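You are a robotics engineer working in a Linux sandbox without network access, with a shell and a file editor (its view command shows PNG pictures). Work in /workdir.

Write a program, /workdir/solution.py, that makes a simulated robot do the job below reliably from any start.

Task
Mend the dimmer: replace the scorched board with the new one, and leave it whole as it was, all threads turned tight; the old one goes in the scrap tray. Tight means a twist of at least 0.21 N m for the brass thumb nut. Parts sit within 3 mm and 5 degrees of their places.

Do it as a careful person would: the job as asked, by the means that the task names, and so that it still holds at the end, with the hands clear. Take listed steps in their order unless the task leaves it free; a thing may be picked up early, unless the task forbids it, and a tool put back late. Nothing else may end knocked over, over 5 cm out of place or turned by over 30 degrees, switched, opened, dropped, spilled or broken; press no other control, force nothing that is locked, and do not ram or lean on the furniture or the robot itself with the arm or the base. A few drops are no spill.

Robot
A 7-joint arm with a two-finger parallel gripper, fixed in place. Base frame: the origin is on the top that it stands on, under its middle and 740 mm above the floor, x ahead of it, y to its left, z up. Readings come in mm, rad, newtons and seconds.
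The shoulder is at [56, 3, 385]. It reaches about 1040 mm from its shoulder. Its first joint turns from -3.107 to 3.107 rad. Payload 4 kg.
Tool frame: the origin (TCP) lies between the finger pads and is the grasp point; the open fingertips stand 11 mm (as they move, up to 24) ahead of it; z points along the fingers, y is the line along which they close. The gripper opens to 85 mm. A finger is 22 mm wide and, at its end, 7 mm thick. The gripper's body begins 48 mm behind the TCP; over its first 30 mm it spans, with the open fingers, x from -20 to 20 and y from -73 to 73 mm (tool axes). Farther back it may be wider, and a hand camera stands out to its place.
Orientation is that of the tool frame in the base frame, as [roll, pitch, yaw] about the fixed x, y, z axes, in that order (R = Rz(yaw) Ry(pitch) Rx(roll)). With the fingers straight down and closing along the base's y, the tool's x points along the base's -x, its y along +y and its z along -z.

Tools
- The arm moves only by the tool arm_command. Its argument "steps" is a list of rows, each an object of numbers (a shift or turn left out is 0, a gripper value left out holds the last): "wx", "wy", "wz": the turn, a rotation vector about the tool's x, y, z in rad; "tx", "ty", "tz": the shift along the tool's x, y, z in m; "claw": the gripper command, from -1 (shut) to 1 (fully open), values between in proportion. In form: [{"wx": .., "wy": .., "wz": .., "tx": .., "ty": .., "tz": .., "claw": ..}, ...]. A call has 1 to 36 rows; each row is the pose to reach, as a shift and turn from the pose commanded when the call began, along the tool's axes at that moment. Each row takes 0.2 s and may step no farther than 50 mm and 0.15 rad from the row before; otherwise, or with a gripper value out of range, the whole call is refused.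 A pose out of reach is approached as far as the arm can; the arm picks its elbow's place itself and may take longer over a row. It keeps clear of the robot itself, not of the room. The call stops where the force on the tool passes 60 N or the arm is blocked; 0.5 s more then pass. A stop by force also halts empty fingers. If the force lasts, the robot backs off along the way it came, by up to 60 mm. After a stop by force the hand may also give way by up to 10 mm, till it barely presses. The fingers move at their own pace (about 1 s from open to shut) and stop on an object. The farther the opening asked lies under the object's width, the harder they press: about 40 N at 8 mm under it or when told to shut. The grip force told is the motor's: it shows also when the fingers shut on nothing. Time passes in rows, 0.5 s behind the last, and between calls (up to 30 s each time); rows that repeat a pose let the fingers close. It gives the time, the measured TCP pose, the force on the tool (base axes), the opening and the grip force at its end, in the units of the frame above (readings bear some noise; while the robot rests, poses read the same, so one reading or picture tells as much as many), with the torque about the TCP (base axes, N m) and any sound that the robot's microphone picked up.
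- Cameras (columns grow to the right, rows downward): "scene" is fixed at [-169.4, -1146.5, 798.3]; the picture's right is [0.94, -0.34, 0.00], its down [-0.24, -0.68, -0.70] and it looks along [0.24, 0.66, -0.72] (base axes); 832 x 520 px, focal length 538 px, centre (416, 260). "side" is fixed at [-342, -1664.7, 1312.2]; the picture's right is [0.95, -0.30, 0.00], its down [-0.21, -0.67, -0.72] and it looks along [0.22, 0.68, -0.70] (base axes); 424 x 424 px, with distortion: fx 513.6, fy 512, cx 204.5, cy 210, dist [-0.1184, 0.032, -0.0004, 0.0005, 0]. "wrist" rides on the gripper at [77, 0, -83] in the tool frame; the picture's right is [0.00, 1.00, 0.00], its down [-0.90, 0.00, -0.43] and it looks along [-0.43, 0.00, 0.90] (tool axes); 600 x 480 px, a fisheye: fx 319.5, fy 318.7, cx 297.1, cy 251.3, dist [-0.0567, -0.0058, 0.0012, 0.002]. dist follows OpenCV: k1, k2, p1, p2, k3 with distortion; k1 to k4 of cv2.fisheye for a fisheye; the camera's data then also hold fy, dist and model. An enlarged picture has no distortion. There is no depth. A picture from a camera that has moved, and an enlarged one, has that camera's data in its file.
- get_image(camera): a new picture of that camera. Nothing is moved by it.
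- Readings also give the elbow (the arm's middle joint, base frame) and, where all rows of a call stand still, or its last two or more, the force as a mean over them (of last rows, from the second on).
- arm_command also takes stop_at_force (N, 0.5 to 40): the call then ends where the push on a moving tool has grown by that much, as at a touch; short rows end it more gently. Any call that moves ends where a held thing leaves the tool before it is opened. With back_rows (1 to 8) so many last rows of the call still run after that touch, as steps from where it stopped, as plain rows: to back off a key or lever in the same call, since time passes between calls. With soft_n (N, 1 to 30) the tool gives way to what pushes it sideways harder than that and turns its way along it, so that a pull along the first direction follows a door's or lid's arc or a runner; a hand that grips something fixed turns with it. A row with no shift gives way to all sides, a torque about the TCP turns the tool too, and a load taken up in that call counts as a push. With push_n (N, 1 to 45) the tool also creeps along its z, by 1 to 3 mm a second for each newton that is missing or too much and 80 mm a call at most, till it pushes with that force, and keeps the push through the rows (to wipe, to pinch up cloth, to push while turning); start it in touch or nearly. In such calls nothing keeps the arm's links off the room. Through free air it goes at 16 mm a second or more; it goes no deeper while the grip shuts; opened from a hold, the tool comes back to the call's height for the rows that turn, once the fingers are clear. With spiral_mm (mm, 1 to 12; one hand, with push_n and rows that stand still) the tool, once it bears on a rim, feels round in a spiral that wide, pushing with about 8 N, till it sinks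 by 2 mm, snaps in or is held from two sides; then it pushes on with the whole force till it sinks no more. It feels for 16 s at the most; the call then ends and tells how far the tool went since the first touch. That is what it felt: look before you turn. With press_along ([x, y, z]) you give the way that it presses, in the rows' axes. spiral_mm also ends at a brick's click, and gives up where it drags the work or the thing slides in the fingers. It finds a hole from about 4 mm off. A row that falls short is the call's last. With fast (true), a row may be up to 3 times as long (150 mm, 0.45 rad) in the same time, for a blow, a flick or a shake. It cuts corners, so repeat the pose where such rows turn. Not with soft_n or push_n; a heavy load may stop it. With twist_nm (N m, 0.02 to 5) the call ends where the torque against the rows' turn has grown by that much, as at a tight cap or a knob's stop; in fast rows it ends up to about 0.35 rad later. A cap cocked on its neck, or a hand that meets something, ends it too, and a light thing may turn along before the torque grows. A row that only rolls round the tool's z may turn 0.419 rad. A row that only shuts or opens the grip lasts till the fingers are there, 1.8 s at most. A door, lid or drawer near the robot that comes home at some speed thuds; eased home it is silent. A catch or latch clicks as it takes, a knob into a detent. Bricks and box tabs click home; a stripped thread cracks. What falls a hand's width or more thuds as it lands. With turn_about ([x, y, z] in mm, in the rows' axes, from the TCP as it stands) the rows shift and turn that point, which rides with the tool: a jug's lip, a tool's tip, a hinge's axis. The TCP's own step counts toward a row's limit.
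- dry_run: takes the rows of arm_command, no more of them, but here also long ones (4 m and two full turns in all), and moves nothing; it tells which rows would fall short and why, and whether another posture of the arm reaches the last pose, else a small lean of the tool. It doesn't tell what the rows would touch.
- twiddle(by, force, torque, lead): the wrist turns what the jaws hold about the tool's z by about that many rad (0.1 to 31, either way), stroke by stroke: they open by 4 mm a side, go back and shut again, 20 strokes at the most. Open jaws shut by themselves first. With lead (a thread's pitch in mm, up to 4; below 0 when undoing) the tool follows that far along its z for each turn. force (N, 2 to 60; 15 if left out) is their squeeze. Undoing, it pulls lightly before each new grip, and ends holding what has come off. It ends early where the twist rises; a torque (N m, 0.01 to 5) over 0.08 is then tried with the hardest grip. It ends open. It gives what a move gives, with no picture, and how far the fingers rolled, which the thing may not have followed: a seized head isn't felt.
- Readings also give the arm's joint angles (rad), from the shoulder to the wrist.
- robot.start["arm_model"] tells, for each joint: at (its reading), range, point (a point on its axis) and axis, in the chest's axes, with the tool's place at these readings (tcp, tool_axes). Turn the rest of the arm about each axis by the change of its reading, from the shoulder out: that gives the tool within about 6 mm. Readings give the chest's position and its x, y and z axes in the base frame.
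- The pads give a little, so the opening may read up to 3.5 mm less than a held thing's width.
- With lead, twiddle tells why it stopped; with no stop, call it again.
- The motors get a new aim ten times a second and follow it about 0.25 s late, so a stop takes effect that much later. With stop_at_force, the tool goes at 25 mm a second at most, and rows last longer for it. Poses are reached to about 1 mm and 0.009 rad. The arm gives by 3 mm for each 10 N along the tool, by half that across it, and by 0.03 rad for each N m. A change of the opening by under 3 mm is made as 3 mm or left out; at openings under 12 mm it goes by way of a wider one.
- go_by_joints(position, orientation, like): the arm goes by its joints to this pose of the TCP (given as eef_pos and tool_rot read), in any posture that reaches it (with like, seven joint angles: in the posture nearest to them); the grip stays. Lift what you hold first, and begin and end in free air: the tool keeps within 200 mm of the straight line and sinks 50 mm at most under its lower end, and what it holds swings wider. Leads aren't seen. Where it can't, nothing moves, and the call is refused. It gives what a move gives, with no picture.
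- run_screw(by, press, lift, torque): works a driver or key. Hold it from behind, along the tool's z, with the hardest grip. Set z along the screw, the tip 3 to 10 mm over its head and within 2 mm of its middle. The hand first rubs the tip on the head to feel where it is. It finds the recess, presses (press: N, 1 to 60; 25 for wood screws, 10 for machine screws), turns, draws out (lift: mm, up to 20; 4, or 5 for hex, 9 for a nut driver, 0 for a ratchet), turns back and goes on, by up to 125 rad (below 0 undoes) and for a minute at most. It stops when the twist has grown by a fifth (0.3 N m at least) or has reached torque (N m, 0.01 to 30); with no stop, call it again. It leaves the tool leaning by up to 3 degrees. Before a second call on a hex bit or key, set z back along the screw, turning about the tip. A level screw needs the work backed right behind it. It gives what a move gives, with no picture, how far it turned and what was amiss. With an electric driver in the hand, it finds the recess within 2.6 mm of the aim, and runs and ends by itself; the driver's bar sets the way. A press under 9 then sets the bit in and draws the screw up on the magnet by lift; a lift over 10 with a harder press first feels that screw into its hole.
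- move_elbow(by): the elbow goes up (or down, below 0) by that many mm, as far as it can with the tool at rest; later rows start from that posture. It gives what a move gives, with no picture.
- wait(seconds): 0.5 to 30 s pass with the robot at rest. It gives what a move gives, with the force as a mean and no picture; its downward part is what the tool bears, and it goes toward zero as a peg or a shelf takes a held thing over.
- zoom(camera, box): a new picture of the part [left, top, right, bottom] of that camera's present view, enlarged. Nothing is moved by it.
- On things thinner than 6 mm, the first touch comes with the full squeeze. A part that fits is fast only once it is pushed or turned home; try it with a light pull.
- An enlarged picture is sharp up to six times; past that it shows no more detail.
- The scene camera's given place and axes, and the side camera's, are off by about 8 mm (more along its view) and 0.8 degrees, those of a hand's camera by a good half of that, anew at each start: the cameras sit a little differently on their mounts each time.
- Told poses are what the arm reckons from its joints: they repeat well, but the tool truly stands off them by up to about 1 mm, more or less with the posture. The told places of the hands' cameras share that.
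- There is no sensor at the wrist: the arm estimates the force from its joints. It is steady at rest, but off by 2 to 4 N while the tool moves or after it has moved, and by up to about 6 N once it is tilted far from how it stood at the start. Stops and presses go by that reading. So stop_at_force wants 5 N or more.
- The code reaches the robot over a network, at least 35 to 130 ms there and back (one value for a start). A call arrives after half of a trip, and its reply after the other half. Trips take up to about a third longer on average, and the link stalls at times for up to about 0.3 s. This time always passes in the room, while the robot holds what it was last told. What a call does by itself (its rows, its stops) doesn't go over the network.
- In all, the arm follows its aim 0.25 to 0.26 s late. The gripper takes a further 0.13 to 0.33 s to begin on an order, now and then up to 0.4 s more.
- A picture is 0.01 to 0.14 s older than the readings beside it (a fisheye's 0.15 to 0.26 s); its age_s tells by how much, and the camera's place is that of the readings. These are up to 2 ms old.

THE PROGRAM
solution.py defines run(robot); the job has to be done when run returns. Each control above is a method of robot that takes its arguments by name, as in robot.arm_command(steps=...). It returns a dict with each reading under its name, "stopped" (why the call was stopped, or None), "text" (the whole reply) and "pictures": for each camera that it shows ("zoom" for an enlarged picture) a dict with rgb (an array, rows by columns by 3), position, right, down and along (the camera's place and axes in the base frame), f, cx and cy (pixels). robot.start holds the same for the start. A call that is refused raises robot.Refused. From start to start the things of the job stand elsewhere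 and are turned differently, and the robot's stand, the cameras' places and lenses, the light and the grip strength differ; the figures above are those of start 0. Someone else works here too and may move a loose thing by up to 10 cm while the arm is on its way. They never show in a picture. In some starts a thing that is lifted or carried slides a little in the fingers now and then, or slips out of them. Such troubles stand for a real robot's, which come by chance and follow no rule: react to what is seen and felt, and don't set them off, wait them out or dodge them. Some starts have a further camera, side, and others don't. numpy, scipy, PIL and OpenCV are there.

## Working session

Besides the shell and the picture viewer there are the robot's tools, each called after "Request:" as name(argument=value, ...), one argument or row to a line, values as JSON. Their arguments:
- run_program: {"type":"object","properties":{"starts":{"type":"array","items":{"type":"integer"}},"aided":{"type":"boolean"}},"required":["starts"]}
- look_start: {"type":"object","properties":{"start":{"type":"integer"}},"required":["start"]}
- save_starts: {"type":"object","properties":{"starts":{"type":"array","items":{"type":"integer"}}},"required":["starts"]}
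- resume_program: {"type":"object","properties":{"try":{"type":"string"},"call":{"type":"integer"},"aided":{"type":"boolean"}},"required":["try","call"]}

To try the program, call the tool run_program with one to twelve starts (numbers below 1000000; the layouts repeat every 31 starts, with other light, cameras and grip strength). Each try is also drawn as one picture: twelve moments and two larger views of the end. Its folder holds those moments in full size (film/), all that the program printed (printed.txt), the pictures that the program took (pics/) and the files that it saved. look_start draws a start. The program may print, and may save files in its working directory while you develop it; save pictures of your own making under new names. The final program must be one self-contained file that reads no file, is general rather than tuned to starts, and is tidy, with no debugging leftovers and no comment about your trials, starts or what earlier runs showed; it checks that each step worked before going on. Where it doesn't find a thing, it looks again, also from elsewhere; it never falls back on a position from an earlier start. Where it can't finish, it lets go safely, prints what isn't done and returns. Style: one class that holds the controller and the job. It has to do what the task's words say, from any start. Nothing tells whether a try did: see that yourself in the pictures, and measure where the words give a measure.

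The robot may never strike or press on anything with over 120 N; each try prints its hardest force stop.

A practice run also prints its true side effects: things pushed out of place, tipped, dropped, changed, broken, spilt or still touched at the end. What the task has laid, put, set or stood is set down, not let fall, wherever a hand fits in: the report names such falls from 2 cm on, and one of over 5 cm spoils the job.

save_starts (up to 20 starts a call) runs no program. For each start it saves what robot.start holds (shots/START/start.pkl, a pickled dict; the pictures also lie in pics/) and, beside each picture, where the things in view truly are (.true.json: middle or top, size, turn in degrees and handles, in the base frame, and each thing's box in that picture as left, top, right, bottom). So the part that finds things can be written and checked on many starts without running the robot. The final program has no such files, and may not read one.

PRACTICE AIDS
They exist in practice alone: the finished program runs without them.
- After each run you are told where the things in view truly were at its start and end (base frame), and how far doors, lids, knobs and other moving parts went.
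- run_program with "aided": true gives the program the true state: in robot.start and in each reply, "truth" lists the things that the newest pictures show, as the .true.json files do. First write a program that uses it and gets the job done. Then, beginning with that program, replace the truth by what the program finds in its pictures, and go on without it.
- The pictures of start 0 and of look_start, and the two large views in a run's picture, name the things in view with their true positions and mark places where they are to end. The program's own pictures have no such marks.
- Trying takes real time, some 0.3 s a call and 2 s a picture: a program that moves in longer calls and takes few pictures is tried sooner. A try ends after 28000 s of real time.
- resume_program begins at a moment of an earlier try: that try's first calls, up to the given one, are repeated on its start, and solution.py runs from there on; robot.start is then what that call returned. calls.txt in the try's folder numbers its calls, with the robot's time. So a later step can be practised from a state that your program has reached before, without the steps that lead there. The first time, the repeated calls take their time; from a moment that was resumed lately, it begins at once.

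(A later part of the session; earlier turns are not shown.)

View /workdir/runs/070_start223/film.png

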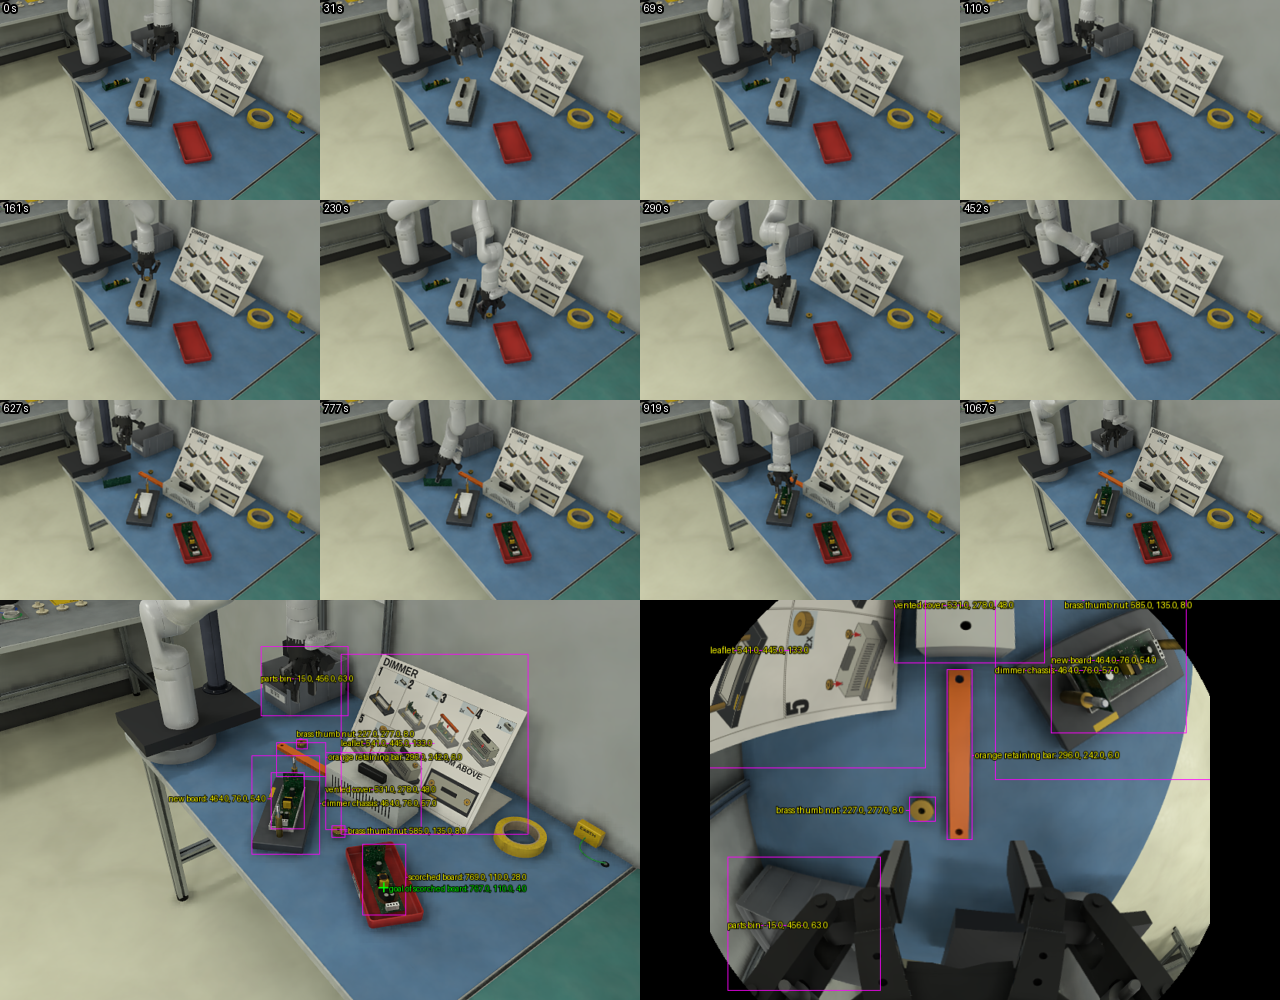

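View /workdir/runs/070_start228/film.png

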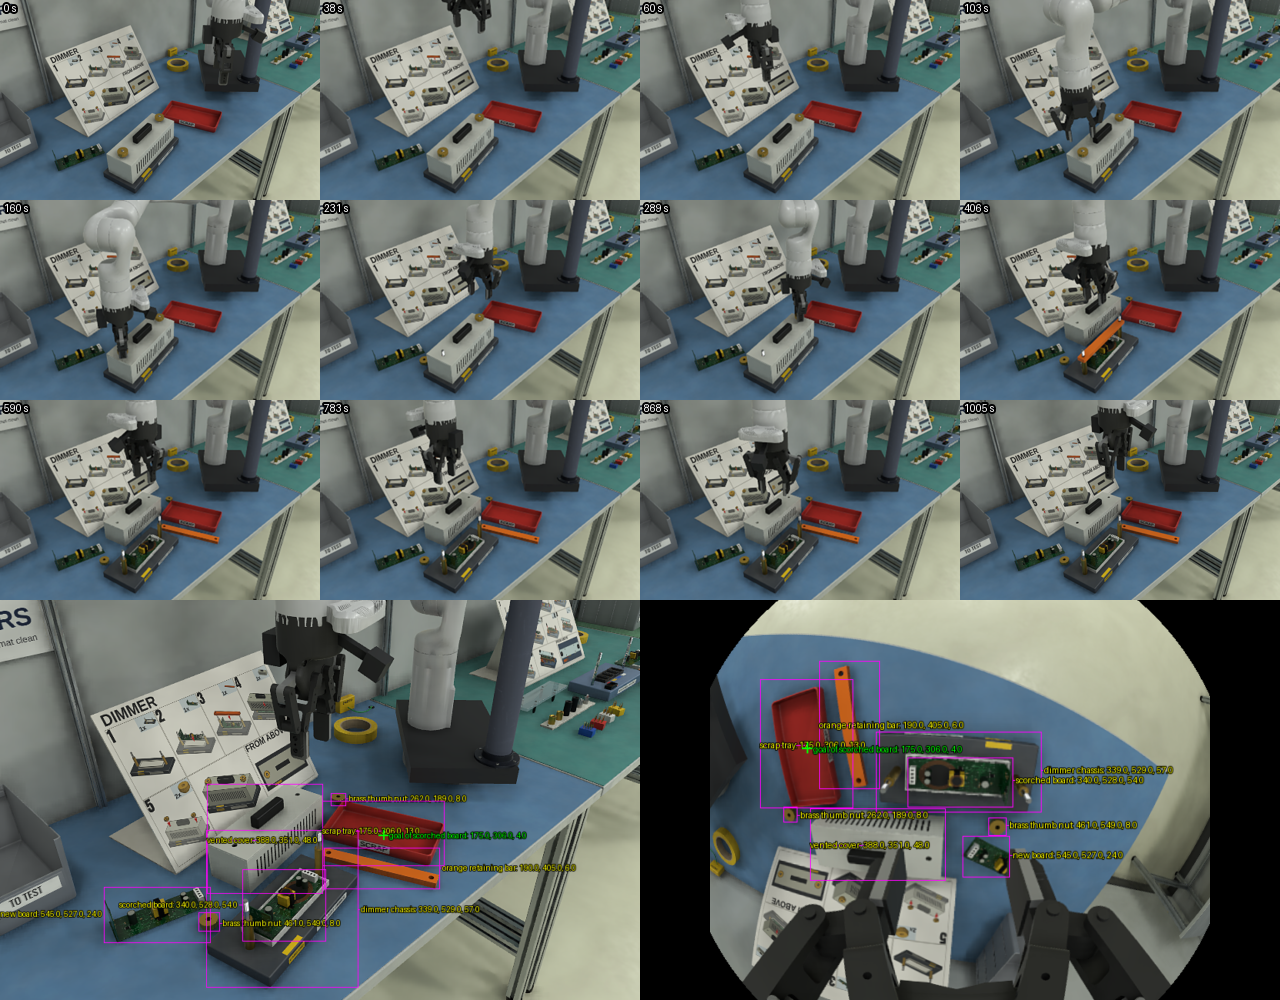

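```bash
cd /workdir && ls && sed -n 1,420p solution.py
```

```text
__pycache__
build.sh
c1.py
c2.py
chs.py
d1.py
dbg.py
dev.py
devsol.py
dims.py
dims2.py
drops.py
dv.py
ed.py
final053.py
final060.py
final069.py
flip.py
fq.py
grid.py
hem.py
kin.py
lay.py
lf.sh
lg.py
lib.py
m1.txt
m2.txt
main.py
mont.py
mov_board.txt
offjob.py
offplan.py
old039.py
old041.py
old043.py
old045.py
old047.py
old052.py
old056.py
old059.py
p1.py
p2.py
pics
qdist.py
qs.py
qstat.py
rs204.py
runs
shots
solution.py
src
src060
src_v023
src_v031
src_v039
start0
summ.py
t1.py
t2.py
t3.py
t4.py
t_123.py
t_123b.py
t_204.py
t_b.py
t_c.py
t_eq.py
t_f.py
t_f2.py
t_g.py
t_hem.py
t_hub.py
t_m.py
t_mov.py
t_n.py
t_p.py
t_q.py
t_r.py
t_roll.py
t_slips.py
t_spot.py
t_w.py
truths.py
tune.py
v
vis.py
x1.py
x2.py
"""Mends the dimmer: swaps its scorched board for the new one and closes it again.

Lengths are in mm and angles in rad. A pose is a 4 x 4 matrix, in the base frame unless told
otherwise. Every part is modelled as a few upright solids; the same model serves to find it by
its colours, to measure it by its edges and to keep the hand clear of it.
"""

from contextlib import suppress
from functools import lru_cache, partial
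from itertools import groupby, product
from types import SimpleNamespace

import cv2
import numpy as np
from numpy.linalg import inv, norm
from scipy.optimize import least_squares
from scipy.spatial.transform import Rotation


# ---------------------------------------------------------------------------------- geometry

TWELFTHS = np.arange(12) * np.pi / 6


def frame(shift=(0, 0, 0), turn=(0, 0, 0)):
    """The pose with that shift and that turn, given as a rotation vector."""
    pose = np.eye(4)
    pose[:3, :3] = Rotation.from_rotvec(turn).as_matrix()
    pose[:3, 3] = shift
    return pose


def flat(x=0, y=0, z=0, yaw=0):
    """A level pose."""
    return frame((x, y, z), (0, 0, yaw))


def downward(yaw, lean=0):
    """The tool with its fingers down, its camera toward yaw and its fingertips leant that way."""
    return flat(yaw=yaw) @ frame(turn=(np.pi, 0, 0)) @ frame(turn=(0, lean, 0))


def rolled(degrees, y=0, z=0):
    return frame((0, y, z), (np.radians(degrees), 0, 0))


def raised(pose, height):
    return flat(z=height) @ pose


def nudged(pose, change):
    return pose @ frame(change[:3], change[3:])


def change_between(start, end):
    """The shift and turn, in the axes of start, that nudge it to end."""
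    step = inv(start) @ end
    return np.r_[step[:3, 3], Rotation.from_matrix(step[:3, :3]).as_rotvec()]


def euler(pose, axes):
    return Rotation.from_matrix(pose[:3, :3]).as_euler(axes)


def distance(one, other):
    return norm(one[:3, 3] - other[:3, 3])


def heading(pose):
    return np.arctan2(pose[1, 0], pose[0, 0])


def tilt(pose):
    return np.arccos(np.clip(pose[2, 2], -1, 1))


def slant(tool):
    """How far the fingers are from pointing straight down."""
    return np.pi - tilt(tool)


def spun_level(pose):
    """The pose turned about its own z till its x is level."""
    return pose @ flat(yaw=np.arctan2(-pose[2, 0], pose[2, 1]))


def backed(tool, length):
    """The tool drawn back that far, as nearly upward as the plane of its finger pads allows."""
    way = np.array([0, 0, 1]) - tool[:3, 1] * tool[2, 1]
    return flat(*length * way / norm(way)) @ tool


def wrap(angle):
    return (angle + np.pi) % (2 * np.pi) - np.pi


def carry(pose, points):
    """Points given in the frame of the pose, in the frame that the pose is given in."""
    return np.asarray(points, float) @ pose[:3, :3].T + pose[:3, 3]


def lattice(*axes):
    """The grid of all points with their coordinates out of the axes."""
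    return np.stack(np.meshgrid(*axes, indexing="ij"), -1)


def solid(x, y, bottom, top, length, width=None, colours=(), sharp=True):
    """An upright box or, with no width, a cylinder; with no height, a mere marking. Only the
    edges of sharp solids are measured by."""
    return SimpleNamespace(x=x, y=y, bottom=bottom, top=top, length=length, width=width or length,
                           round=width is None, colours=colours, sharp=sharp)


def walls(bottom, top, length, width, thickness, **options):
    x, y = (length - thickness) / 2, (width - thickness) / 2
    return [*[solid(side * x, 0, bottom, top, thickness, width, **options) for side in (-1, 1)],
            *[solid(0, side * y, bottom, top, length, thickness, **options) for side in (-1, 1)]]


def outline(body, z, spacing, grow=0):
    """Points round a solid at the height z, each followed by its tangent."""
    half = np.array([body.length, body.width]) / 2 + grow
    if body.round:
        angles = np.linspace(0, 2 * np.pi, max(12, int(6.3 * half[0] / spacing)), endpoint=False)
        outward = np.c_[np.cos(angles), np.sin(angles)]
        points, along = outward * half, outward[:, ::-1] * (-1, 1)
    else:
        corners = half * np.array([(1, -1), (1, 1), (-1, 1), (-1, -1), (1, -1)])
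        points, along = np.empty((0, 2)), np.empty((0, 2))
        for start, side in zip(corners, np.diff(corners, axis=0)):
            count = int(norm(side) / spacing)
            shares = (np.arange(count) + 1)[:, None] / (count + 1)
            points = np.r_[points, start + shares * side]
            along = np.r_[along, np.tile(side / norm(side), (count, 1))]
    level = np.zeros(len(points))
    return np.c_[points + (body.x, body.y), level + z, along, level]


def rims(body, spacing, grow=0, stretch=0):
    """Points round a solid's bottom and top, moved outward by grow and apart by stretch."""
    ends = body.bottom - stretch, body.top + stretch
    return np.vstack([outline(body, z, spacing, grow)[:, :3] for z in ends])


def covers(body, points, grow=0):
    """Which points lie within the solid's footprint."""
    offset = np.abs(points[..., :2] - (body.x, body.y))
    if body.round:
        return norm(offset, axis=-1) <= body.length / 2 + grow
    return (offset <= np.array([body.length, body.width]) / 2 + grow + 1e-6).all(-1)


def filling(body, spacing, heights, grow=0):
    """Points all over the solid's footprint at the given heights."""
    axes = [middle + np.linspace(-0.5, 0.5, int(size / spacing) + 2) * max(size + 2 * grow, 0)
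            for middle, size in ((body.x, body.length), (body.y, body.width))]
    points = lattice(*axes, heights).reshape(-1, 3)
    points = points[covers(body, points, max(grow, -body.width / 2 + 0.1))]
    return np.r_[points, outline(body, heights[0], spacing, grow)[:, :3]] if body.round else points


def hidden(eye, points, bodies):
    """Which points are out of the eye's sight behind the bodies, given as (pose, solid)."""
    result = np.zeros(len(points), bool)
    for pose, body in bodies:
        angles = TWELFTHS if body.round else TWELFTHS[::3]
        faces = np.r_[np.c_[np.cos(angles), np.sin(angles), 0 * angles], [(0, 0, 1), (0, 0, -1)]]
        half = np.array([body.length, body.width, body.top - body.bottom]) / 2
        extent = np.abs(faces) @ half
        if body.round:
            extent[:-2] = 0.96 * half[0]
        into = inv(pose @ flat(body.x, body.y, body.bottom + half[2]))
        near = carry(into, points) @ faces.T - extent + 0.15
        far = carry(into, eye) @ faces.T - extent + 0.15
        crossing = near / (near - far + 1e-12)
        enter = np.where(near > far, crossing, 0).max(1)
        leave = np.where(near < far, crossing, 1).min(1)
        result |= (enter < leave) & (half[2] > 0)
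    return result


# ------------------------------------------------------------------------------------- models

STUD_X, STUD_TOP, PITCH, THREAD_LENGTH = 94, 113, 1.25, 8
TWIST = 0.27  # N m; a nut counts as tight from 0.21
NUTS = ("first nut", "second nut")
BOARDS = ("old board", "new board")

NUT = [solid(0, 0, 5.4, 16, 28.9, colours=("yellow", "not mat")), solid(0, 0, 16, 16, 8.6),
       solid(0, 0, 0, 5.4, 18, sharp=False), solid(0, 0, 0, 0, 18), solid(0, 0, 0, 0, 10)]
BOARD = [solid(0, 0, 0, 2, 150.4, 50.2, ("green",)), solid(-72.3, 0, 2, 47.5, 1.6, 50, ("green",)),
         solid(0, 0, 4.7, 21.8, 22.3, 18.3, ("yellow",)), solid(0, 0, 2, 23, 10, 24.3),
         solid(66.4, 0, 2, 14.2, 9.3, 26.4, ("light",)), solid(-41.9, 3, 22.8, 22.8, 10.5),
         *[solid(43.3, y, 18.5, 18.5, 8) for y in (-6, 6)]]
SHAPES = {
    "chassis": [solid(0, 0, 0, 24, 250, 116, ("grey",), sharp=False),
                solid(0, 0, 24, 30, 156, 56, ("light",), sharp=False),
                *walls(24, 34, 158, 58, 2),
                *[solid(x, 0, 24, 79, 15) for x in (-STUD_X, STUD_X)],
                *[solid(x, 0, 79, 112, 8) for x in (-STUD_X, STUD_X)]],
    "stud": [solid(0, 0, 0, 17, 8), solid(0, 0, 18, 18, 6.5)],
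    "cover": [solid(0, 0, 0, 71, 230, 86, ("light",)),
              solid(0, 0, 71, 95, 80, 18, ("black",), sharp=False),
              *[solid(x, 0, 71, 71, 10.5) for x in (-STUD_X, STUD_X)]],
    "bar": [solid(0, 0, 0, 11.8, 210.3, 24, ("orange",)),
            *[solid(x, 0, 11.8, 11.8, 9.8) for x in (-STUD_X, STUD_X)]],
    "bench": [],
    "tray": [solid(0, 0, 0, 4, 208, 108, sharp=False), *walls(0, 24, 209, 109, 6, sharp=False),
             solid(0, 0, 25, 25, 209, 109, ("red",)), solid(0, 0, 25, 25, 204.5, 104.5)],
    **dict.fromkeys(NUTS, NUT), **dict.fromkeys(BOARDS, BOARD),
}

# Ranges of log(blue / red), of green against both and of brightness, all measured from the mat's.
COLOURS = {
    "mat": ((-0.14, 0.16), (-0.06, 0.06), (-1.2, 0.6)),
    "grey": ((-0.7, -0.33), (-0.12, 0.07), (-9, 9)),
    "light": ((-0.7, -0.33), (-0.12, 0.07), (-0.1, 9)),
    "black": ((-0.75, -0.25), (-0.15, 0.1), (-9, -0.65)),
    "green": ((-0.95, 0.1), (0.1, 9), (-9, 9)),
    "yellow": ((-9, -0.9), (0.13, 9), (-9, 9)),
    "orange": ((-9, -1.0), (-0.25, 0.16), (-9, 9)),
    "red": ((-9, -0.9), (-9, -0.25), (-9, 9)),
}

# Where each part sits on the chassis, and how far above that it first meets what guides it.
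SEATS = {"cover": flat(z=24), "bar": flat(z=79), **dict.fromkeys(BOARDS, flat(z=30)),
         NUTS[0]: flat(-STUD_X, 0, 95), NUTS[1]: flat(STUD_X, 0, 95)}
ENTRY = {"cover": 20, "bar": 34, **dict.fromkeys(BOARDS, 4), **dict.fromkeys(NUTS, 10)}

# How each part may be gripped: the fingertips' place and yaw, the width there, and a cost.
GRIPS = {
    "cover": [(flat(0, 0, 76.5, yaw), 18, 0) for yaw in (0, np.pi)],
    "bar": [(flat(0, 0, 3, yaw), 24, 0) for yaw in (0, np.pi)],
    **dict.fromkeys(NUTS, [(flat(0, 0, 3, yaw), 29.5, 0) for yaw in TWELFTHS]),
    **dict.fromkeys(BOARDS, [(flat(0, 0, 8.5, yaw), 24.2, 0) for yaw in (0, np.pi)]
                    + [(flat(0, y, 8.5, yaw), 22.3, 0.5 + abs(y) / 4)
                       for y in (0, -9, 9) for yaw in (-np.pi / 2, np.pi / 2)]),
}

# More grips for a part that lies on its side or on its back: the fingertips' frame and the width.
SIDE_GRIPS = {
    "cover": [(rolled(-90 * side, 23 * side, 35.5), 71) for side in (-1, 1)],
    "bar": [(rolled(-90 * side, 3 * side, 5.9), 11.8) for side in (-1, 1)],
    **dict.fromkeys(BOARDS, [(rolled(-90 * side, 2 * side, 11.5), 23) for side in (-1, 1)]),
    **dict.fromkeys(NUTS, [(rolled(-90 * side, -7 * side, 10.7) @ flat(yaw=np.pi / 2), 29.5)
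                           for side in (-1, 1)]
                    + [(rolled(180, 0, 14) @ flat(yaw=yaw), 29.5) for yaw in TWELFTHS[:6]]),
}

# Where to pinch a board whose middle cannot be got at: on its terminal block or on its card.
END_GRIPS = [(flat(66.4, 0, 4.5), 26.4), (flat(-72.3, 0, 27, np.pi / 2), 4)]

# How many degrees from upright a fallen part may be let go: it topples or is turned on from there.
RELEASES = {"cover": (0, 32, 90), "bar": (0, 56, 90), **dict.fromkeys(BOARDS, (0, 50, 90)),
            **dict.fromkeys(NUTS, (0, 28, 104, 180))}

# The kinds of grasp, from the first choice to the last resort.
PLAIN, MAKESHIFT, PINCH = range(3)

# The robot: its stand's plate, foot and mast; the camera and the wrist in the tool frame; its
# links, and how near to the shoulder and how far from it the wrist may go.
STAND = [solid(15, 43, 0, 101, 210, 346), solid(60, 0, 0, 300, 100), solid(-40, 165, 0, 900, 64)]
CAMERA, WRIST = np.array([77, 0, -82.5]), np.array([0, 0, -309.5])
UPPER_ARM, FOREARM, WRIST_RANGE = 421, 314, np.array([254, 724])

# How much wider than a part the fingers open, how high over it they wait, and the room to lift it.
SPREAD, HOVER, LIFT = 20, 55, 120

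# The maps of the bench, and the middles of their cells taken three by three.
CELL, MAP_SPAN = 2, 1020
COARSE = lattice(*[np.arange(3 - MAP_SPAN, MAP_SPAN, 3 * CELL)] * 2, [0])[:, :, 0]
BLOCK = np.ones((3, 3), np.uint8)

# How far a pose may be off, in each shift and turn, when it is fitted to a picture.
LEVEL = (8, 8, 0.01, 1e-5, 1e-5, 0.1)
ON_THREAD = (3, 3, 4, 1e-5, 1e-5, 1e-5)
FREE = (6, 6, 6, 0.2, 0.2, 0.2)
IN_HAND = (4, 0.5, 4, 0.01, 0.1, 0.01)


def hand(gap):
    """The hand's solids in the tool frame: the seven that its camera can see come first."""
    tip = np.interp(gap, (30, 45, 65, 85), (23.5, 21.6, 17.5, 11))
    link = min(40, 73.5 - gap / 2)
    return [*[solid(0, side * (gap / 2 + 5), -5, tip, 22, 10) for side in (-1, 1)],
            *[solid(0, side * (gap / 2 + 10), -40, tip - 26, 28, 19) for side in (-1, 1)],
            *[solid(0, side * (gap + link) / 2, -90, tip - 52, 38, link) for side in (-1, 1)],
            solid(0, 0, -100, -58, 40, 84), solid(0, 0, -90, -48, 38, 146),
            solid(0, 0, -300, -85, 84), solid(-40, 0, -120, -83, 24, 40),
            solid(69, 0, -125, -80, 62, 28), solid(84, 0, -80, -66, 32, 28),
            solid(56, 0, -162, -140, 44, 94), solid(0, 0, -360, -265, 140)]


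def skin(bodies, grow=0):
    """Points all over the solids' surfaces."""
    points = []
    for body in bodies:
        ends = body.bottom - grow, body.top + grow
        points.append(filling(body, 8, ends, grow))
        points += [outline(body, z, 8, grow)[:, :3] for z in np.arange(*ends, 16)]
    return np.vstack(points)


@lru_cache
def hand_skin(gap):
    """Points all over the hand, in the tool frame, with a margin round all but the fingertips."""
    return np.r_[skin(hand(gap)[:2]), skin(hand(gap)[2:], 4)]


def touches(name, points):
    """Whether any of the points, given in the part's frame, is in the part or close beside it."""
    heights = points[:, 2]
    return any(covers(body, points[(body.bottom < heights) & (heights < body.top + 1)], 3).any()
               for body in SHAPES[name] if body.top > body.bottom)


def spare_grips(name, kind):
    """Grips for a part that lies on its side or hard by something else, each with the spread."""
    if kind == PINCH:
        return [(tips @ flat(yaw=yaw), width, 0, 12)
                for tips, width in END_GRIPS for yaw in (0, np.pi)]
    grips = GRIPS[name] + [(tips @ flat(yaw=yaw), width, 0)
                           for tips, width in SIDE_GRIPS[name] for yaw in (0, np.pi)]
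    shifts = (0, -45, 45, -80, 80, -95, 95) if name == "bar" else (0,)
    return [(flat(x) @ tips, width, cost + abs(x) / 30 + (SPREAD - spread) / 6, spread)
            for (tips, width, cost), x, spread in product(grips, shifts, (SPREAD, 8))]


def gripping(tips, lean):
    """The tool's pose with its fingertips at that frame, leant by that angle."""
    pads = tips @ flat(z=7 * np.cos(lean) + 11 * abs(np.sin(lean)))
    return pads @ downward(0, lean) @ flat(z=-16.5)


@lru_cache
def grasps(name, kind=PLAIN):
    """The ways to hold a part, each with the tool's pose in the part's frame and, for a nut, the
    spin that brings the line of the fingers onto its x axis."""
    grips = [(*grip, SPREAD) for grip in GRIPS[name]] if kind == PLAIN else spare_grips(name, kind)
    leans, result = np.radians(np.arange(-42 if kind == PLAIN else -56, 43, 7)), []
    for (tips, width, cost, spread), lean in product(grips, leans):
        pose, opening = gripping(tips, lean), min(width + spread, 85)
        if not touches(name, carry(pose, hand_skin(opening))):
            spin = np.arctan2(-tips[1, 1], tips[0, 1]) if name in NUTS else 0
            result.append(SimpleNamespace(
                pose=pose, width=width, play=min(5, 0.75 * width), opening=opening, spin=spin,
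                yaw=heading(tips), cost=cost + 4 * abs(lean), kind=kind))
    return sorted(result, key=lambda grasp: grasp.cost)


def pinches(name, pose):
    """Grasps from above, askew or off its middle, for a nut that has come to rest against
    something. It may turn to suit the fingers, so there is much play in their gap."""
    place = *carry(pose, core(name))[:2], carry(pose, skin(NUT))[:, 2].min() + 2.5
    yaws, leans = np.radians(np.arange(0, 360, 10)), np.radians(np.arange(-42, 43, 14))
    return [SimpleNamespace(pose=inv(pose) @ gripping(flat(*place, yaw) @ flat(shift), lean),
                            width=23, play=12, opening=39, spin=0,
                            cost=abs(shift) / 3 + 4 * abs(lean), kind=PINCH)
            for yaw, shift, lean in product(yaws, (0, -5, 5, -10, 10), leans)]


@lru_cache
def lying(name, degrees):
    """The pose of a part that is rolled out of the upright, over the origin and touching down."""
    attitude = rolled(degrees)
    points = carry(attitude, np.vstack([rims(body, 4) for body in SHAPES[name]]))
    return flat(*-(points.min(0) + points.max(0))[:2] / 2, -points[:, 2].min()) @ attitude


def size(name):
    """A part's length, width and height."""
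    return np.max([(body.length, body.width, body.top) for body in SHAPES[name]], axis=0)


def core(name):
    """The middle of a part's main solid."""
    return np.array([0, 0, SHAPES[name][0].bottom + SHAPES[name][0].top]) / 2


def corners(name):
    return lattice((-0.5, 0.5), (-0.5, 0.5), (0, 1)).reshape(-1, 3) * size(name)


def mismatch(name, pose, goal):
    """How far the part's farthest corner is from where it would be at the goal."""
    points = [(0, 0, 0)] if name in NUTS else corners(name)
    return norm(carry(pose, points) - carry(goal, points), axis=1).max()


def cells(points):
    """The index of the map cells under the points."""
    index = np.clip((points[..., :2] + MAP_SPAN) / CELL, 0, 2 * MAP_SPAN / CELL - 1).astype(int)
    return index[..., 0], index[..., 1]


def stamp(heights, bodies, grow):
    """Raises a height map to the tops of the bodies, given as (pose, solid)."""
    for pose, body in (item for item in bodies if item[1].top > item[1].bottom):
        points = carry(pose, rims(body, 2, grow, 0))
        hull = cv2.convexHull(np.stack(cells(points)[::-1], -1).astype(np.int32))
        left, top, width, height = cv2.boundingRect(hull)
        patch = np.zeros((height, width), np.float32)
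        cv2.fillConvexPoly(patch, hull - (left, top), points[:, 2].max())
        window = heights[top:top + height, left:left + width]
        np.maximum(window, patch, out=window)
    return heights


def widened(image, length):
    """The map with its high places grown outward by that length."""
    across = 2 * int(length / CELL) + 1
    return cv2.dilate(image, np.ones((across, across), np.uint8))


def inland(mask):
    """How far each cell lies inside the mask."""
    return CELL * cv2.distanceTransform(mask.astype(np.uint8), cv2.DIST_L2, 5)


# ----------------------------------------------------------------------------------- pictures
```

```bash
cd /workdir && sed -n 678,1230p solution.py
```

```text
                           found=found, pixels=pixels, normals=normals)


class DimmerRepair:
    """Drives the arm through the repair. A step that goes wrong raises RuntimeError."""

    def __init__(self, robot):
        start = robot.start
        self.robot = robot
        self.shoulder = np.r_[start["arm_model"]["point"][0][:2], 0] + start["chest position"]
        self.offsets = [np.zeros(3)]
        self.note(start)
        self.lens = make_view(start["pictures"]["wrist"])
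        self.offsets = [self.lens.told[:3, 3] - carry(self.tool, CAMERA)]
        self.note(start)
        self.camera, self.mount = inv(self.tool) @ self.lens.told, np.zeros(6)
        self.aim, self.opening = self.tool, 85
        self.at, self.mounted = {}, set(SEATS) - {"new board"}
        self.fallen, self.spots, self.claims = set(), {}, {}
        self.held = self.hold = self.grasp = self.bias = None
        self.ground = np.zeros((2 * MAP_SPAN // CELL,) * 2, np.float32)
        self.mat = self.bench = self.ground > 0

    # ------------------------------------------------------------------------------- the arm

    def note(self, reply):
        """Keeps a reply's readings, with the tool's place as the wrist camera's data reckon it."""
        place = reply["eef_pos"] + np.mean(self.offsets, axis=0)
        self.tool = frame(place, Rotation.from_euler("xyz", reply["tool_rot"]).as_rotvec())
        self.gap, self.joints, self.resting = reply["finger_gap"], reply["joint angles"], False
        return reply

    @staticmethod
    def rows(changes, opening):
        keys = ("tx", "ty", "tz", "wx", "wy", "wz", "claw")
        return [dict(zip(keys, np.r_[change[:3] / 1000, change[3:], opening / 42.5 - 1].tolist()))
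                for change in changes]

    def send(self, changes, **options):
        """One call of the arm, to changes from the present aim; returns why it stopped, or None."""
        reply = self.note(self.robot.arm_command(steps=self.rows(changes, self.opening), **options))
        self.aim = nudged(self.aim, changes[-1])
        miss = change_between(self.aim, self.tool)
        if reply["stopped"] or "push_n" in options or norm(miss[:3]) > 3 or norm(miss[3:]) > 0.03:
            self.aim = self.tool
        short = "near the robot's body" if "robot's body" in reply["text"] else "out of reach"
        return reply["stopped"] or (short if norm(miss[:3]) > 8 else None)

    def follow(self, poses, **options):
        """Goes through the poses, one row for each; returns why the arm stopped, or None."""
        for first in range(0, len(poses), 20):
            changes = [change_between(self.aim, pose) for pose in poses[first:first + 20]]
            if norm(changes[0][:3]) > 49 or norm(changes[0][3:]) > 0.149:
                changes.insert(0, changes[0] / 2)
            stopped = self.send(changes, **options)
            if stopped:
                return stopped
        return None

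    def line(self, start, goal, step=45):
        """The poses, one for each row, of a straight move, which is gentler with a part in hand."""
        change = change_between(start, goal)
        step = min(step, 22) if self.held else step
        count = int(max(norm(change[:3]) / step, norm(change[3:]) / 0.135)) + 1
        return [nudged(start, change * (index + 1) / count) for index in range(count)]

    def move(self, goal):
        return self.follow(self.line(self.aim, goal))

    def creep(self, goal, force, step=2.5):
        """Goes straight and slowly, and stops where the push has grown by that force."""
        return self.follow(self.line(self.aim, goal, step), stop_at_force=force)

    def settle(self, goal):
        """Brings the tool exactly to a pose nearby, in free air."""
        for _ in range(4):
            if self.move(goal):
                raise RuntimeError("the hand was stopped on its approach")
            miss = change_between(self.aim, self.tool)
            if norm(miss[:2]) + 90 * abs(miss[5]) < 0.6 and norm(miss[3:5]) < 0.008:
                return
            self.aim = nudged(self.aim, miss / 2)

    def jaws(self, opening):
        if opening != self.opening:
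            self.opening = opening
            self.send([np.zeros(6)])

    def grips(self, width, play=5):
        """Whether the shut fingers have stopped on something about that wide."""
        return abs(self.gap - width) <= play

    def polar(self, pose):
        """A tool pose as bearing, radius, height, two tilts and roll, seen from the shoulder."""
        x, y = pose[:2, 3] - self.shoulder[:2]
        bearing = np.arctan2(y, x)
        angles = euler(flat(yaw=-bearing) @ pose @ downward(0), "XYZ")
        return np.r_[bearing, np.hypot(x, y), pose[2, 3], angles]

    def from_polar(self, bearing, radius, height, *angles):
        turn = Rotation.from_euler("XYZ", angles).as_rotvec()
        return flat(*self.shoulder[:2], 0, bearing) @ frame((radius, 0, height), turn) @ downward(0)

    def crossing(self, goal):
        """A level way from above the aim to above the goal: straight, but wide of the stand, and
        rolling the way that keeps the last joint within its range."""
        start, end = self.polar(self.aim), self.polar(goal)
        start[5] = self.plain_roll() + wrap(start[5] - self.plain_roll())
        start[2] = end[2] = max(start[2], end[2])
        sweep = (end[0] - start[0]) / np.pi
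        count = 50
        for _ in range(2):
            shares = np.linspace(0, 1, count + 1)
            way = start + shares[:, None] * (end - start)
            chord = np.sinc(sweep) / (shares * np.sinc(shares * sweep) / end[1]
                                      + (1 - shares) * np.sinc((1 - shares) * sweep) / start[1])
            way[:, 1] = np.maximum(chord, min(start[1], end[1], 330))
            poses = [self.from_polar(*place) for place in way]
            steps = [change_between(*pair) for pair in zip(poses, poses[1:])]
            pace = max(max(norm(step[:3]) / 42, norm(step[3:]) / 0.13) for step in steps)
            count = int(pace * count) + 1
        return poses

    @staticmethod
    def past_mast(pose, points):
        """The tool pose, shifted aside if any of its points come near the stand's mast."""
        mast = STAND[2]
        for _ in range(3):
            offsets = carry(pose, np.r_[np.zeros((1, 3)), points])[:, :2] - (mast.x, mast.y)
            lack = max(mast.length / 2 + 24 - norm(offsets, axis=1).min(), 0)
            pose = flat(*lack * offsets[0] / norm(offsets[0])) @ pose
        return pose

    def route(self, goal):
        """The way to a goal: up, across just high enough to clear everything, and down."""
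        heights, points = np.clip(widened(self.heights(), 14), 45, 300), self.load_points()
        poses = [self.past_mast(pose, points) for pose in self.crossing(goal)]
        for _ in range(3):
            lack = np.clip(12 - min(self.headroom(pose, points, heights) for pose in poses), 0, 120)
            poses = [self.reachable(raised(pose, lack)) for pose in poses]
        poses = [self.aim, *poses, goal]
        return [pose for pair in zip(poses, poses[1:]) for pose in self.line(*pair)]

    def wrist_is_flipped(self):
        return abs(self.joints[4]) > 1.9

    def plain_roll(self):
        """The last joint's angle as it is, or as it would be if the wrist were not flipped."""
        return wrap(self.joints[6] + np.pi * self.wrist_is_flipped())

    def unflip(self):
        """Turns a flipped wrist back, high up and at a roll that suits both postures."""
        roll = np.copysign(np.pi / 2, self.plain_roll())
        station = self.from_polar(self.polar(self.aim)[0], 470, 450, 0, 0, roll)
        if self.follow(self.route(station)):
            self.creep(station, 20, 10)
        self.rearrange()

    def rearrange(self):
        """Brings the arm into its plain posture, with the elbow away from the stand's mast."""
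        bearing, *_, roll = self.polar(self.aim)
        away = 0.6 if bearing > 0.9 else 0
        like = [bearing - away, self.joints[1], -away, self.joints[3], 0, abs(self.joints[5]), roll]
        place, angles = self.aim[:3, 3].tolist(), euler(self.aim, "xyz").tolist()
        for _ in range(4):
            with suppress(self.robot.Refused):
                self.note(self.robot.go_by_joints(position=place, orientation=angles, like=like))
                self.aim = self.tool
                return

    def travel(self, goal):
        """Goes to a pose anywhere over the bench, keeping the arm in its plain posture."""
        for attempt in range(4):
            if self.wrist_is_flipped():
                self.unflip()
            elif abs(np.sin(self.joints[1]) * np.sin(self.joints[2])) > 0.45:
                self.note(self.robot.move_elbow(by=120))
            stopped = self.follow(self.route(goal))
            self.check_grip()
            if not stopped and (attempt or not self.wrist_is_flipped()):
                return
            if stopped and "body" in stopped:
                self.rearrange()
            elif stopped and not self.wrist_is_flipped():
                break
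        raise RuntimeError(f"the arm was stopped on its way ({stopped})")

    # ------------------------------------------------------------------------ room and reach

    def bodies(self, names):
        return [(self.at[name], body) for name in names for body in SHAPES[name]]

    def standing(self, *apart_from):
        """The names of the parts that stand on the bench or on the chassis."""
        return [name for name in self.at if name != self.held and name not in apart_from]

    def heights(self, *apart_from, shrink=0):
        """A map of how high things stand on the bench. It errs on the large side for the things
        that were only mapped; shrink takes some of that off."""
        bodies = self.bodies(self.standing(*apart_from)) + [(flat(), body) for body in STAND]
        return stamp(-widened(-self.ground, shrink), bodies, 2)

    def load_points(self):
        """Points on the hand and on what it holds, in the tool frame."""
        points = hand_skin(round(self.gap))
        return np.r_[points, carry(self.hold, skin(SHAPES[self.held]))] if self.held else points

    @staticmethod
    def headroom(pose, points, heights):
        placed = carry(pose, points)
        return (placed[:, 2] - heights[cells(placed)]).min()

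    def reachable(self, pose):
        """The tool pose, shifted toward or away from the shoulder if the wrist cannot get there."""
        wrist = carry(pose, WRIST) - self.shoulder
        out = norm(wrist[:2])
        limits = np.sqrt(np.maximum(WRIST_RANGE ** 2 - max(wrist[2], 0) ** 2, 0))
        return flat(*wrist[:2] * (np.clip(out, *limits) / out - 1)) @ pose

    def strain(self, pose):
        """By how much a tool pose asks too much of the wrist's joints. Where the tool slants far,
        they are reckoned for the plain posture, with the elbow up."""
        excess = abs(self.polar(pose)[5]) - 2.45
        if slant(pose) < 0.75:
            return excess
        wrist = carry(pose, WRIST) - self.shoulder
        bend = (norm(wrist) ** 2 + FOREARM ** 2 - UPPER_ARM ** 2) / (2 * FOREARM * norm(wrist))
        pitch = np.arccos(wrist[2] / norm(wrist)) + np.arccos(np.clip(bend, -1, 1))
        forearm = flat(yaw=np.arctan2(wrist[1], wrist[0])) @ frame(turn=(0, pitch, 0))
        angles = euler(inv(forearm) @ pose @ flat(yaw=np.pi), "ZYZ")
        return max(excess, *np.abs(angles - (0, 1.2, 0)) - (1.8, 0.7, 2.6))

    def workable(self, pose, points, heights, rise=LIFT, slack=0):
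        """Whether the tool can stand at that pose, clear of everything, and go straight up."""
        beyond = max(distance(one, self.reachable(one)) for one in (pose, raised(pose, rise)))
        return (beyond < 0.01 + slack and self.strain(pose) < slack / 20
                and self.headroom(pose, points, heights) > 1 - slack)

    # --------------------------------------------------------------------------------- looking

    def picture(self, points=None):
        """A wrist picture with the arm at rest, enlarged round the points where that helps."""
        if not self.resting:
            self.note(self.robot.wait(seconds=0.5))
            self.resting = True
        limits = np.array(self.lens.usable.shape[::-1])
        low, high = np.zeros(2), limits
        if points is not None:
            self.lens.pose = nudged(self.tool @ self.camera, self.mount)
            pixels = project(self.lens, points)
            middle = np.clip((pixels.min(0) + pixels.max(0)) / 2, 50, limits - 50)
            half = np.maximum(np.ptp(pixels, axis=0) / 2 + 18, 50)
            low, high = np.maximum(middle - half, 0), np.minimum(middle + half, limits)
        shot = None
        if (high - low).max() < 380:
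            box = np.r_[low, high].astype(int).tolist()
            shot = self.robot.zoom(camera="wrist", box=box)["pictures"]["zoom"]
        if shot is None or shot["f"] < self.lens.focal[0]:
            shot = self.robot.get_image(camera="wrist")["pictures"]["wrist"]
        view = make_view(shot, self.mount)
        view.tool = view.told @ inv(self.camera)
        view.tool[:3, 3] = view.told[:3, 3] - view.tool[:3, :3] @ CAMERA
        if len(self.offsets) < 12:
            self.offsets.append(view.tool[:3, 3] - self.tool[:3, 3] + np.mean(self.offsets, axis=0))
        blank_out(view, view.tool, hand(self.gap)[:7])
        return view

    def surroundings(self):
        """A whole wrist picture in which what the hand holds does not count."""
        view = self.picture()
        if self.held:
            blank_out(view, view.tool @ self.hold, SHAPES[self.held])
        return view

    def viewpoint(self, name, ranges, yaws, sidesteps=(0,)):
        """A free tool pose from which the camera looks at the part, over the bench if it can be."""
        target = carry(self.at[name], (0, 0, size(name)[2] * (0.3 if name == "chassis" else 1)))
        heights, points = widened(self.heights(), 10), self.load_points()
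        leans = (0, 0.2, -0.2, 0.45, -0.4)
        for limits in (heights + 999 * ~self.bench, heights):
            for length, lean, yaw, side in product(ranges, leans, yaws, sidesteps):
                tool = downward(yaw, lean)
                tool[:3, 3] = target - carry(tool @ self.camera, (side, -0.05 * length, length))
                if self.workable(raised(tool, -10), points, limits, 40):
                    return tool
        raise RuntimeError(f"there is no room to look at the {name}")

    def facing(self, name, turn=0):
        """Tool yaws to look at a part with: along it first, and the easiest on the wrist first."""
        bearing = self.polar(self.at[name])[0]
        along = 0 if name in NUTS else wrap(2 * (heading(self.at[name]) - bearing)) / 2
        return bearing + along + turn + np.array([0, np.pi, -np.pi / 2, np.pi / 2])

    # ------------------------------------------------------------------------------ the survey

    @staticmethod
    def seen_as_mat(views, points):
        return np.any([sample(cv2.erode(colour_mask(view, "mat"), BLOCK), project(view, points))
                       for view in views], axis=0)

    def map_mat(self, views):
        """Maps where the mat shows and, from its outline, the bench top."""
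        mat = self.seen_as_mat(views, COARSE).astype(np.uint8)
        mat = cv2.morphologyEx(mat, cv2.MORPH_OPEN, BLOCK)
        mat = np.pad(mat[1:-1, 1:-1], 1)
        _, labels, stats, _ = cv2.connectedComponentsWithStats(mat)
        areas = np.r_[0, stats[1:, cv2.CC_STAT_AREA]]
        large = (areas > 0.1 * areas.max())[labels]
        if not large.any():
            raise RuntimeError("the bench is not in sight")
        hull = cv2.convexHull(cv2.findNonZero(large * mat))
        bench = cv2.fillConvexPoly(np.zeros_like(mat), hull, 1)
        self.mat, self.bench = np.kron(mat & bench, BLOCK) > 0, np.kron(bench, BLOCK) > 0

    def map_heights(self, views):
        """Maps what else stands on the bench. Space counts as filled where no view shows the mat
        through it and filled space lies just below."""
        self.map_mat(views)
        known = self.bodies(self.standing()) + [(flat(), body) for body in STAND]
        known = stamp(np.zeros_like(self.ground), known, 22) > 0
        filled = (inland((inland(self.bench) > 12) & ~self.mat & ~known) > 7)[1::3, 1::3]
        allowed, tops = (self.bench & ~known)[1::3, 1::3], np.zeros(filled.shape, np.float32)
        for level in range(0, 290, 10):
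            filled = (cv2.dilate(filled.astype(np.uint8), BLOCK) > 0) & allowed
            filled[filled] = ~self.seen_as_mat(views, COARSE[filled] + (0, 0, level))
            tops[filled] = level + 10
        self.ground = widened(np.kron(cv2.medianBlur(tops, 3), BLOCK), 4)
        self.mat = (self.mat | known) & self.bench

    def overview(self, scene=None):
        """Takes pictures from high up, spread over the part of the bench that is within reach.
        Given a view of the whole scene to start from, it maps the bench as it goes."""
        middle = self.polar(self.bench_middle())[0]
        eyes = [self.from_polar(middle + side / radius, radius, 460, 0, -lean, 0)
                for radius, lean in ((340, 0), (570, 0.45), (790, 0.45))
                for side in (-285, -95, 95, 285)]
        heights, points = widened(self.heights(), 30), self.load_points()
        stations = [eye @ flat(*-CAMERA) for eye in eyes]
        stations = [tool for tool in stations if self.workable(tool, points, heights, 0)]
        views = []
        while True:
            depth = inland(self.bench)
            choices = [index for index, tool in enumerate(stations)
                       if depth[cells(carry(tool, CAMERA))] > 90]
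            if not choices and not views:
                raise RuntimeError("there is nowhere to look at the bench from")
            if not choices:
                return views
            self.travel(stations.pop(min(choices, key=lambda i: distance(stations[i], self.tool))))
            views.append(self.surroundings())
            if scene:
                self.map_mat([scene] + views)

    def bench_middle(self):
        return flat(*(np.argwhere(self.bench).mean(0) * CELL - MAP_SPAN))

    def assembly(self, name):
        """The parts that are looked for together with that one."""
        together = name == "chassis" or name in self.mounted
        return ["chassis", *sorted(self.mounted)] if together else [name]

    def twins(self, name):
        """The poses of the parts that look like that one."""
        return [self.at[other] for pair in (NUTS, BOARDS) for other in pair
                if name in pair and other in self.standing(name)]

    def spot(self, name, views, span):
        """Looks for a part, by its colours, within span of where it was last known."""
        names = self.assembly(name)
        last = self.at[names[0]]
        yaws = np.arange(0, 360, 4) if names[0] in BOARDS else np.arange(-90, 90, 3)
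        yaws = heading(last) + np.radians([0] if names[0] in NUTS else yaws)
        bodies = [(inv(last) @ pose, body) for pose, body in self.bodies(names)]
        pose, score = search(views, bodies, last, span, yaws, self.twins(names[0]))
        if score > 0.25 and mismatch(names[0], pose, last) > 9:
            self.update(names[0], pose)
        return score > 0.25

    def survey(self):
        """Finds the dimmer, the new board and the tray, and maps the bench round them."""
        self.at = {}
        scene = make_view(self.robot.get_image(camera="scene")["pictures"]["scene"])
        self.map_mat([scene])
        views = self.overview(scene)
        middle = self.bench_middle()
        self.at = {"bench": flat(), "tray": middle, "new board": middle}
        self.place_dimmer(middle)
        if not all(self.spot(name, views, 650) for name in ("chassis", "tray", "new board")):
            raise RuntimeError("the dimmer, the new board and the tray were not all found")
        self.map_heights(views)
        close_views = self.calibrate()
        self.locate("tray")
        self.locate("new board")
        for view in views:
            view.pose = nudged(view.told, self.mount)
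        self.map_heights(views)
        self.find_card_end(views + close_views)

    def place_dimmer(self, chassis):
        self.at.update({name: chassis @ SEATS[name] for name in self.mounted}, chassis=chassis)

    def calibrate(self):
        """Works out how the wrist camera truly sits, from several looks at the closed dimmer. The
        looks that can be fitted at once bring the others within reach."""
        self.locate("cover")
        bearing, views = self.polar(self.at["cover"])[0], []
        for turn, length, side in ((0, 340, 0), (-1, 230, 60), (-2.1, 210, 0), (-0.6, 260, -90),
                                   (0.5, 175, 0), (1.2, 250, 80), (2.1, 210, 0)):
            yaws = bearing + turn * np.array([1, 0.7, 0.4])
            self.travel(self.viewpoint("cover", (length, length + 50, 400), yaws, (side, 0)))
            views.append(self.picture(carry(self.at["cover"], corners("cover"))))
        for reach, needed in ((12, 1), (12, 2), (8, 3), (2, 5)):
            misfit = self.adjust_mount(views, reach, needed)
        if misfit > 0.4:
            raise RuntimeError("the looks at the dimmer do not agree")
        return views

    def adjust_mount(self, views, reach, needed):
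        """Finds the mount and the cover's pose that suit the views best; returns the misfit."""
        model = SHAPES["cover"][:2] + [solid(x, 0, 76.4, 87, 28.9) for x in (-STUD_X, STUD_X)]
        cover, doubt = self.at["cover"], reach * np.array([0.6, 0.6, 0.5, 0.002, 0.002, 0.0025])
        fits = [(view, fit([view], model, cover, doubt, reach)) for view in views]
        least = max(0.55, 0.68 * max(seen.quality for _, seen in fits))
        fits = [(view, seen) for view, seen in fits if seen.quality > least]
        if len(fits) < needed:
            raise RuntimeError("the dimmer did not show clearly enough to calibrate on")
        scales = np.array([1, 1, 1, 0.003, 0.003, 0.003, 1, 1, 0.003])

        def misses(values):
            pose, parts = cover @ flat(*values[6:8], 0, values[8]), [0.05 * (values / scales)[:6]]
            for view in views:
                view.pose = nudged(view.told, values[:6])
            for view, seen in fits:
                error = project(view, carry(pose, seen.edges[:, :3])) - seen.pixels
                parts.append((error * seen.normals).sum(1)[seen.found])
            return np.concatenate(parts)

        best = least_squares(misses, np.r_[self.mount, 0, 0, 0], x_scale=scales, loss="soft_l1",
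                             f_scale=0.3).x
        self.mount = best[:6]
        self.update("cover", cover @ flat(*best[6:8], 0, best[8]))
        return np.median(np.abs(misses(best)))

    def find_card_end(self, views):
        """Turns the chassis's frame so that the end with the yellow CARD END label is its -x."""
        label = lattice(np.arange(-70, -34, 2), np.r_[-57:-44:2, 45:58:2], [24]).reshape(-1, 3)
        ways = [self.at["chassis"] @ flat(yaw=yaw) for yaw in (0, np.pi)]
        yellow = np.zeros(2)
        for (index, way), view in product(enumerate(ways), views):
            points = carry(way, label)
            shown = ~hidden(view.pose[:3, 3], points, self.bodies(self.mounted))
            hits = sample(colour_mask(view, "yellow"), project(view, points))
            yellow[index] += (hits * shown).sum()
        if yellow.max() < 20 + 3 * yellow.min():
            raise RuntimeError("the label at the card end was not seen")
        self.place_dimmer(ways[yellow.argmax()])

    def update(self, name, pose):
        """Notes a part's new pose; if a part of the dimmer has gone far, so has the rest."""
        shift = pose @ inv(self.at[name])
        shift[2, 3] = 0
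        if name in ("chassis", "cover") or mismatch(name, shift @ self.at[name], self.at[name]) > 4:
            for part in self.assembly(name):
                self.at[part] = shift @ self.at[part]
        self.at[name] = pose

    def sight(self, name, pose, doubt=LEVEL, reach=4, least=0.4):
        """Fits a part, expected at that pose, to a new picture from where the arm stands."""
        view = self.picture(carry(pose, corners(name)))
        others = self.bodies(self.standing(name))
        if self.held:
            others += [(view.tool @ self.hold, body) for body in SHAPES[self.held]]
        result = fit([view], SHAPES[name], pose, doubt, reach, others)
        if result.quality < least:
            raise RuntimeError(f"the {name} does not show where it should")
        return result.pose

    def measure(self, name, **options):
        """Notes where a part shows from where the arm stands; a nut may be part way up its stud."""
        screwed_on = name in NUTS and name in self.mounted
        pose = self.sight(name, self.at[name], ON_THREAD if screwed_on else LEVEL, **options)
        if screwed_on:
            seat = SEATS[name][2, 3]
            pose[2, 3] = np.clip(pose[2, 3], seat, seat + THREAD_LENGTH + 2)
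        self.update(name, pose)

    def locate(self, name):
        """Goes and finds out exactly where a part is now, looking past what the hand holds."""
        if name in self.fallen:
            return self.locate_fallen(name)
        near = 190 if name in NUTS or self.held in NUTS else 270
        sidesteps = {None: (0,), "cover": (170, -170)}.get(self.held, (110, -110))
        for extra, turn in ((0, 0), (0, 0), (60, 1.2), (0, 0), (60, -1.2), (0, 0)):
            if turn < 0 and not self.spot(name, self.overview(), 650):
                continue
            ranges = near + extra + np.array([0, 60, 130])
            self.travel(self.viewpoint(name, ranges, self.facing(name, turn), sidesteps))
            with suppress(RuntimeError):
                return self.measure(name, reach=9, least=0.7)
            expected, view = self.at[name], self.surroundings()
            if self.spot(name, [view], 140) and distance(self.at[name], expected) < 40:
                with suppress(RuntimeError):
                    return self.measure(name, reach=9, least=0.45)
        if name in SEATS and name not in self.mounted:
            self.fallen.add(name)
        raise RuntimeError(f"the {name} was not found")

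    def confirm(self, name):
        """Sees whether a part has been moved. Past a held part, small shifts cannot be told."""
        known = dict(self.at)
        self.locate(name)
        if mismatch(name, self.at[name], known[name]) < 10:
            self.at = known

    # ---------------------------------------------------------------------------- fallen parts

    def look_round(self, name, turn, enlarged):
        """Pictures of a part from three sides."""
        ranges, views = 250 + size(name)[0] / 2 + np.array([0, 70, 140]), []
        for side in (-1.9, 0, 1.9):
            yaws = self.polar(self.at[name])[0] + turn + side * np.array([1, 0.6, 0.3])
            self.travel(self.viewpoint(name, ranges, yaws))
            views.append(self.picture(carry(self.at[name], corners(name)) if enlarged else None))
        return views

    def tint(self, view, body, points):
        """1 where a point shows the solid's colour before the mat, -1 where it shows the mat."""
        eye = view.pose[:3, 3]
        behind = eye + (points - eye) * eye[2] / np.maximum(eye[2] - points[..., 2:], 1)
        image = colour_mask(view, body.colours[0]).astype(np.float32) - colour_mask(view, "mat")
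        return np.minimum(sample(image, project(view, points)), self.mat[cells(behind)])

    def coverage(self, name, views, places, turns):
        """For each guess at a part's place and turn, its tint summed over its silhouettes."""
        scores, heights = np.zeros(len(places)), self.heights(name, shrink=24)
        for body in (body for body in SHAPES[name] if body.colours):
            points, normals = facets(body)
            points = (points - core(name)) @ turns.inv().as_matrix() + places[:, None]
            sunk = points[..., 2] < heights[cells(points)] - 3
            for view in views:
                toward = turns.inv().apply(view.pose[:3, 3] - places)
                areas = np.maximum(toward @ normals.T, 0) / norm(toward, axis=1, keepdims=True)
                scores += (areas * np.where(sunk, -2, self.tint(view, body, points))).sum(1)
        return scores

    @staticmethod
    def attitudes(name, rough, heights):
        """Every way round that a part may lie where its main solid roughly is, both flat on what
        is below and loose, each with its doubt and a bonus. Only a nut is righted from its back."""
        centre = rough @ flat(*core(name))
        x, y, _ = place = centre[:3, 3]
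        yaws = np.radians(np.arange(0, 181, 26 if name in NUTS else 180))
        for roll, yaw in product((0, 90, 180, 270), yaws):
```

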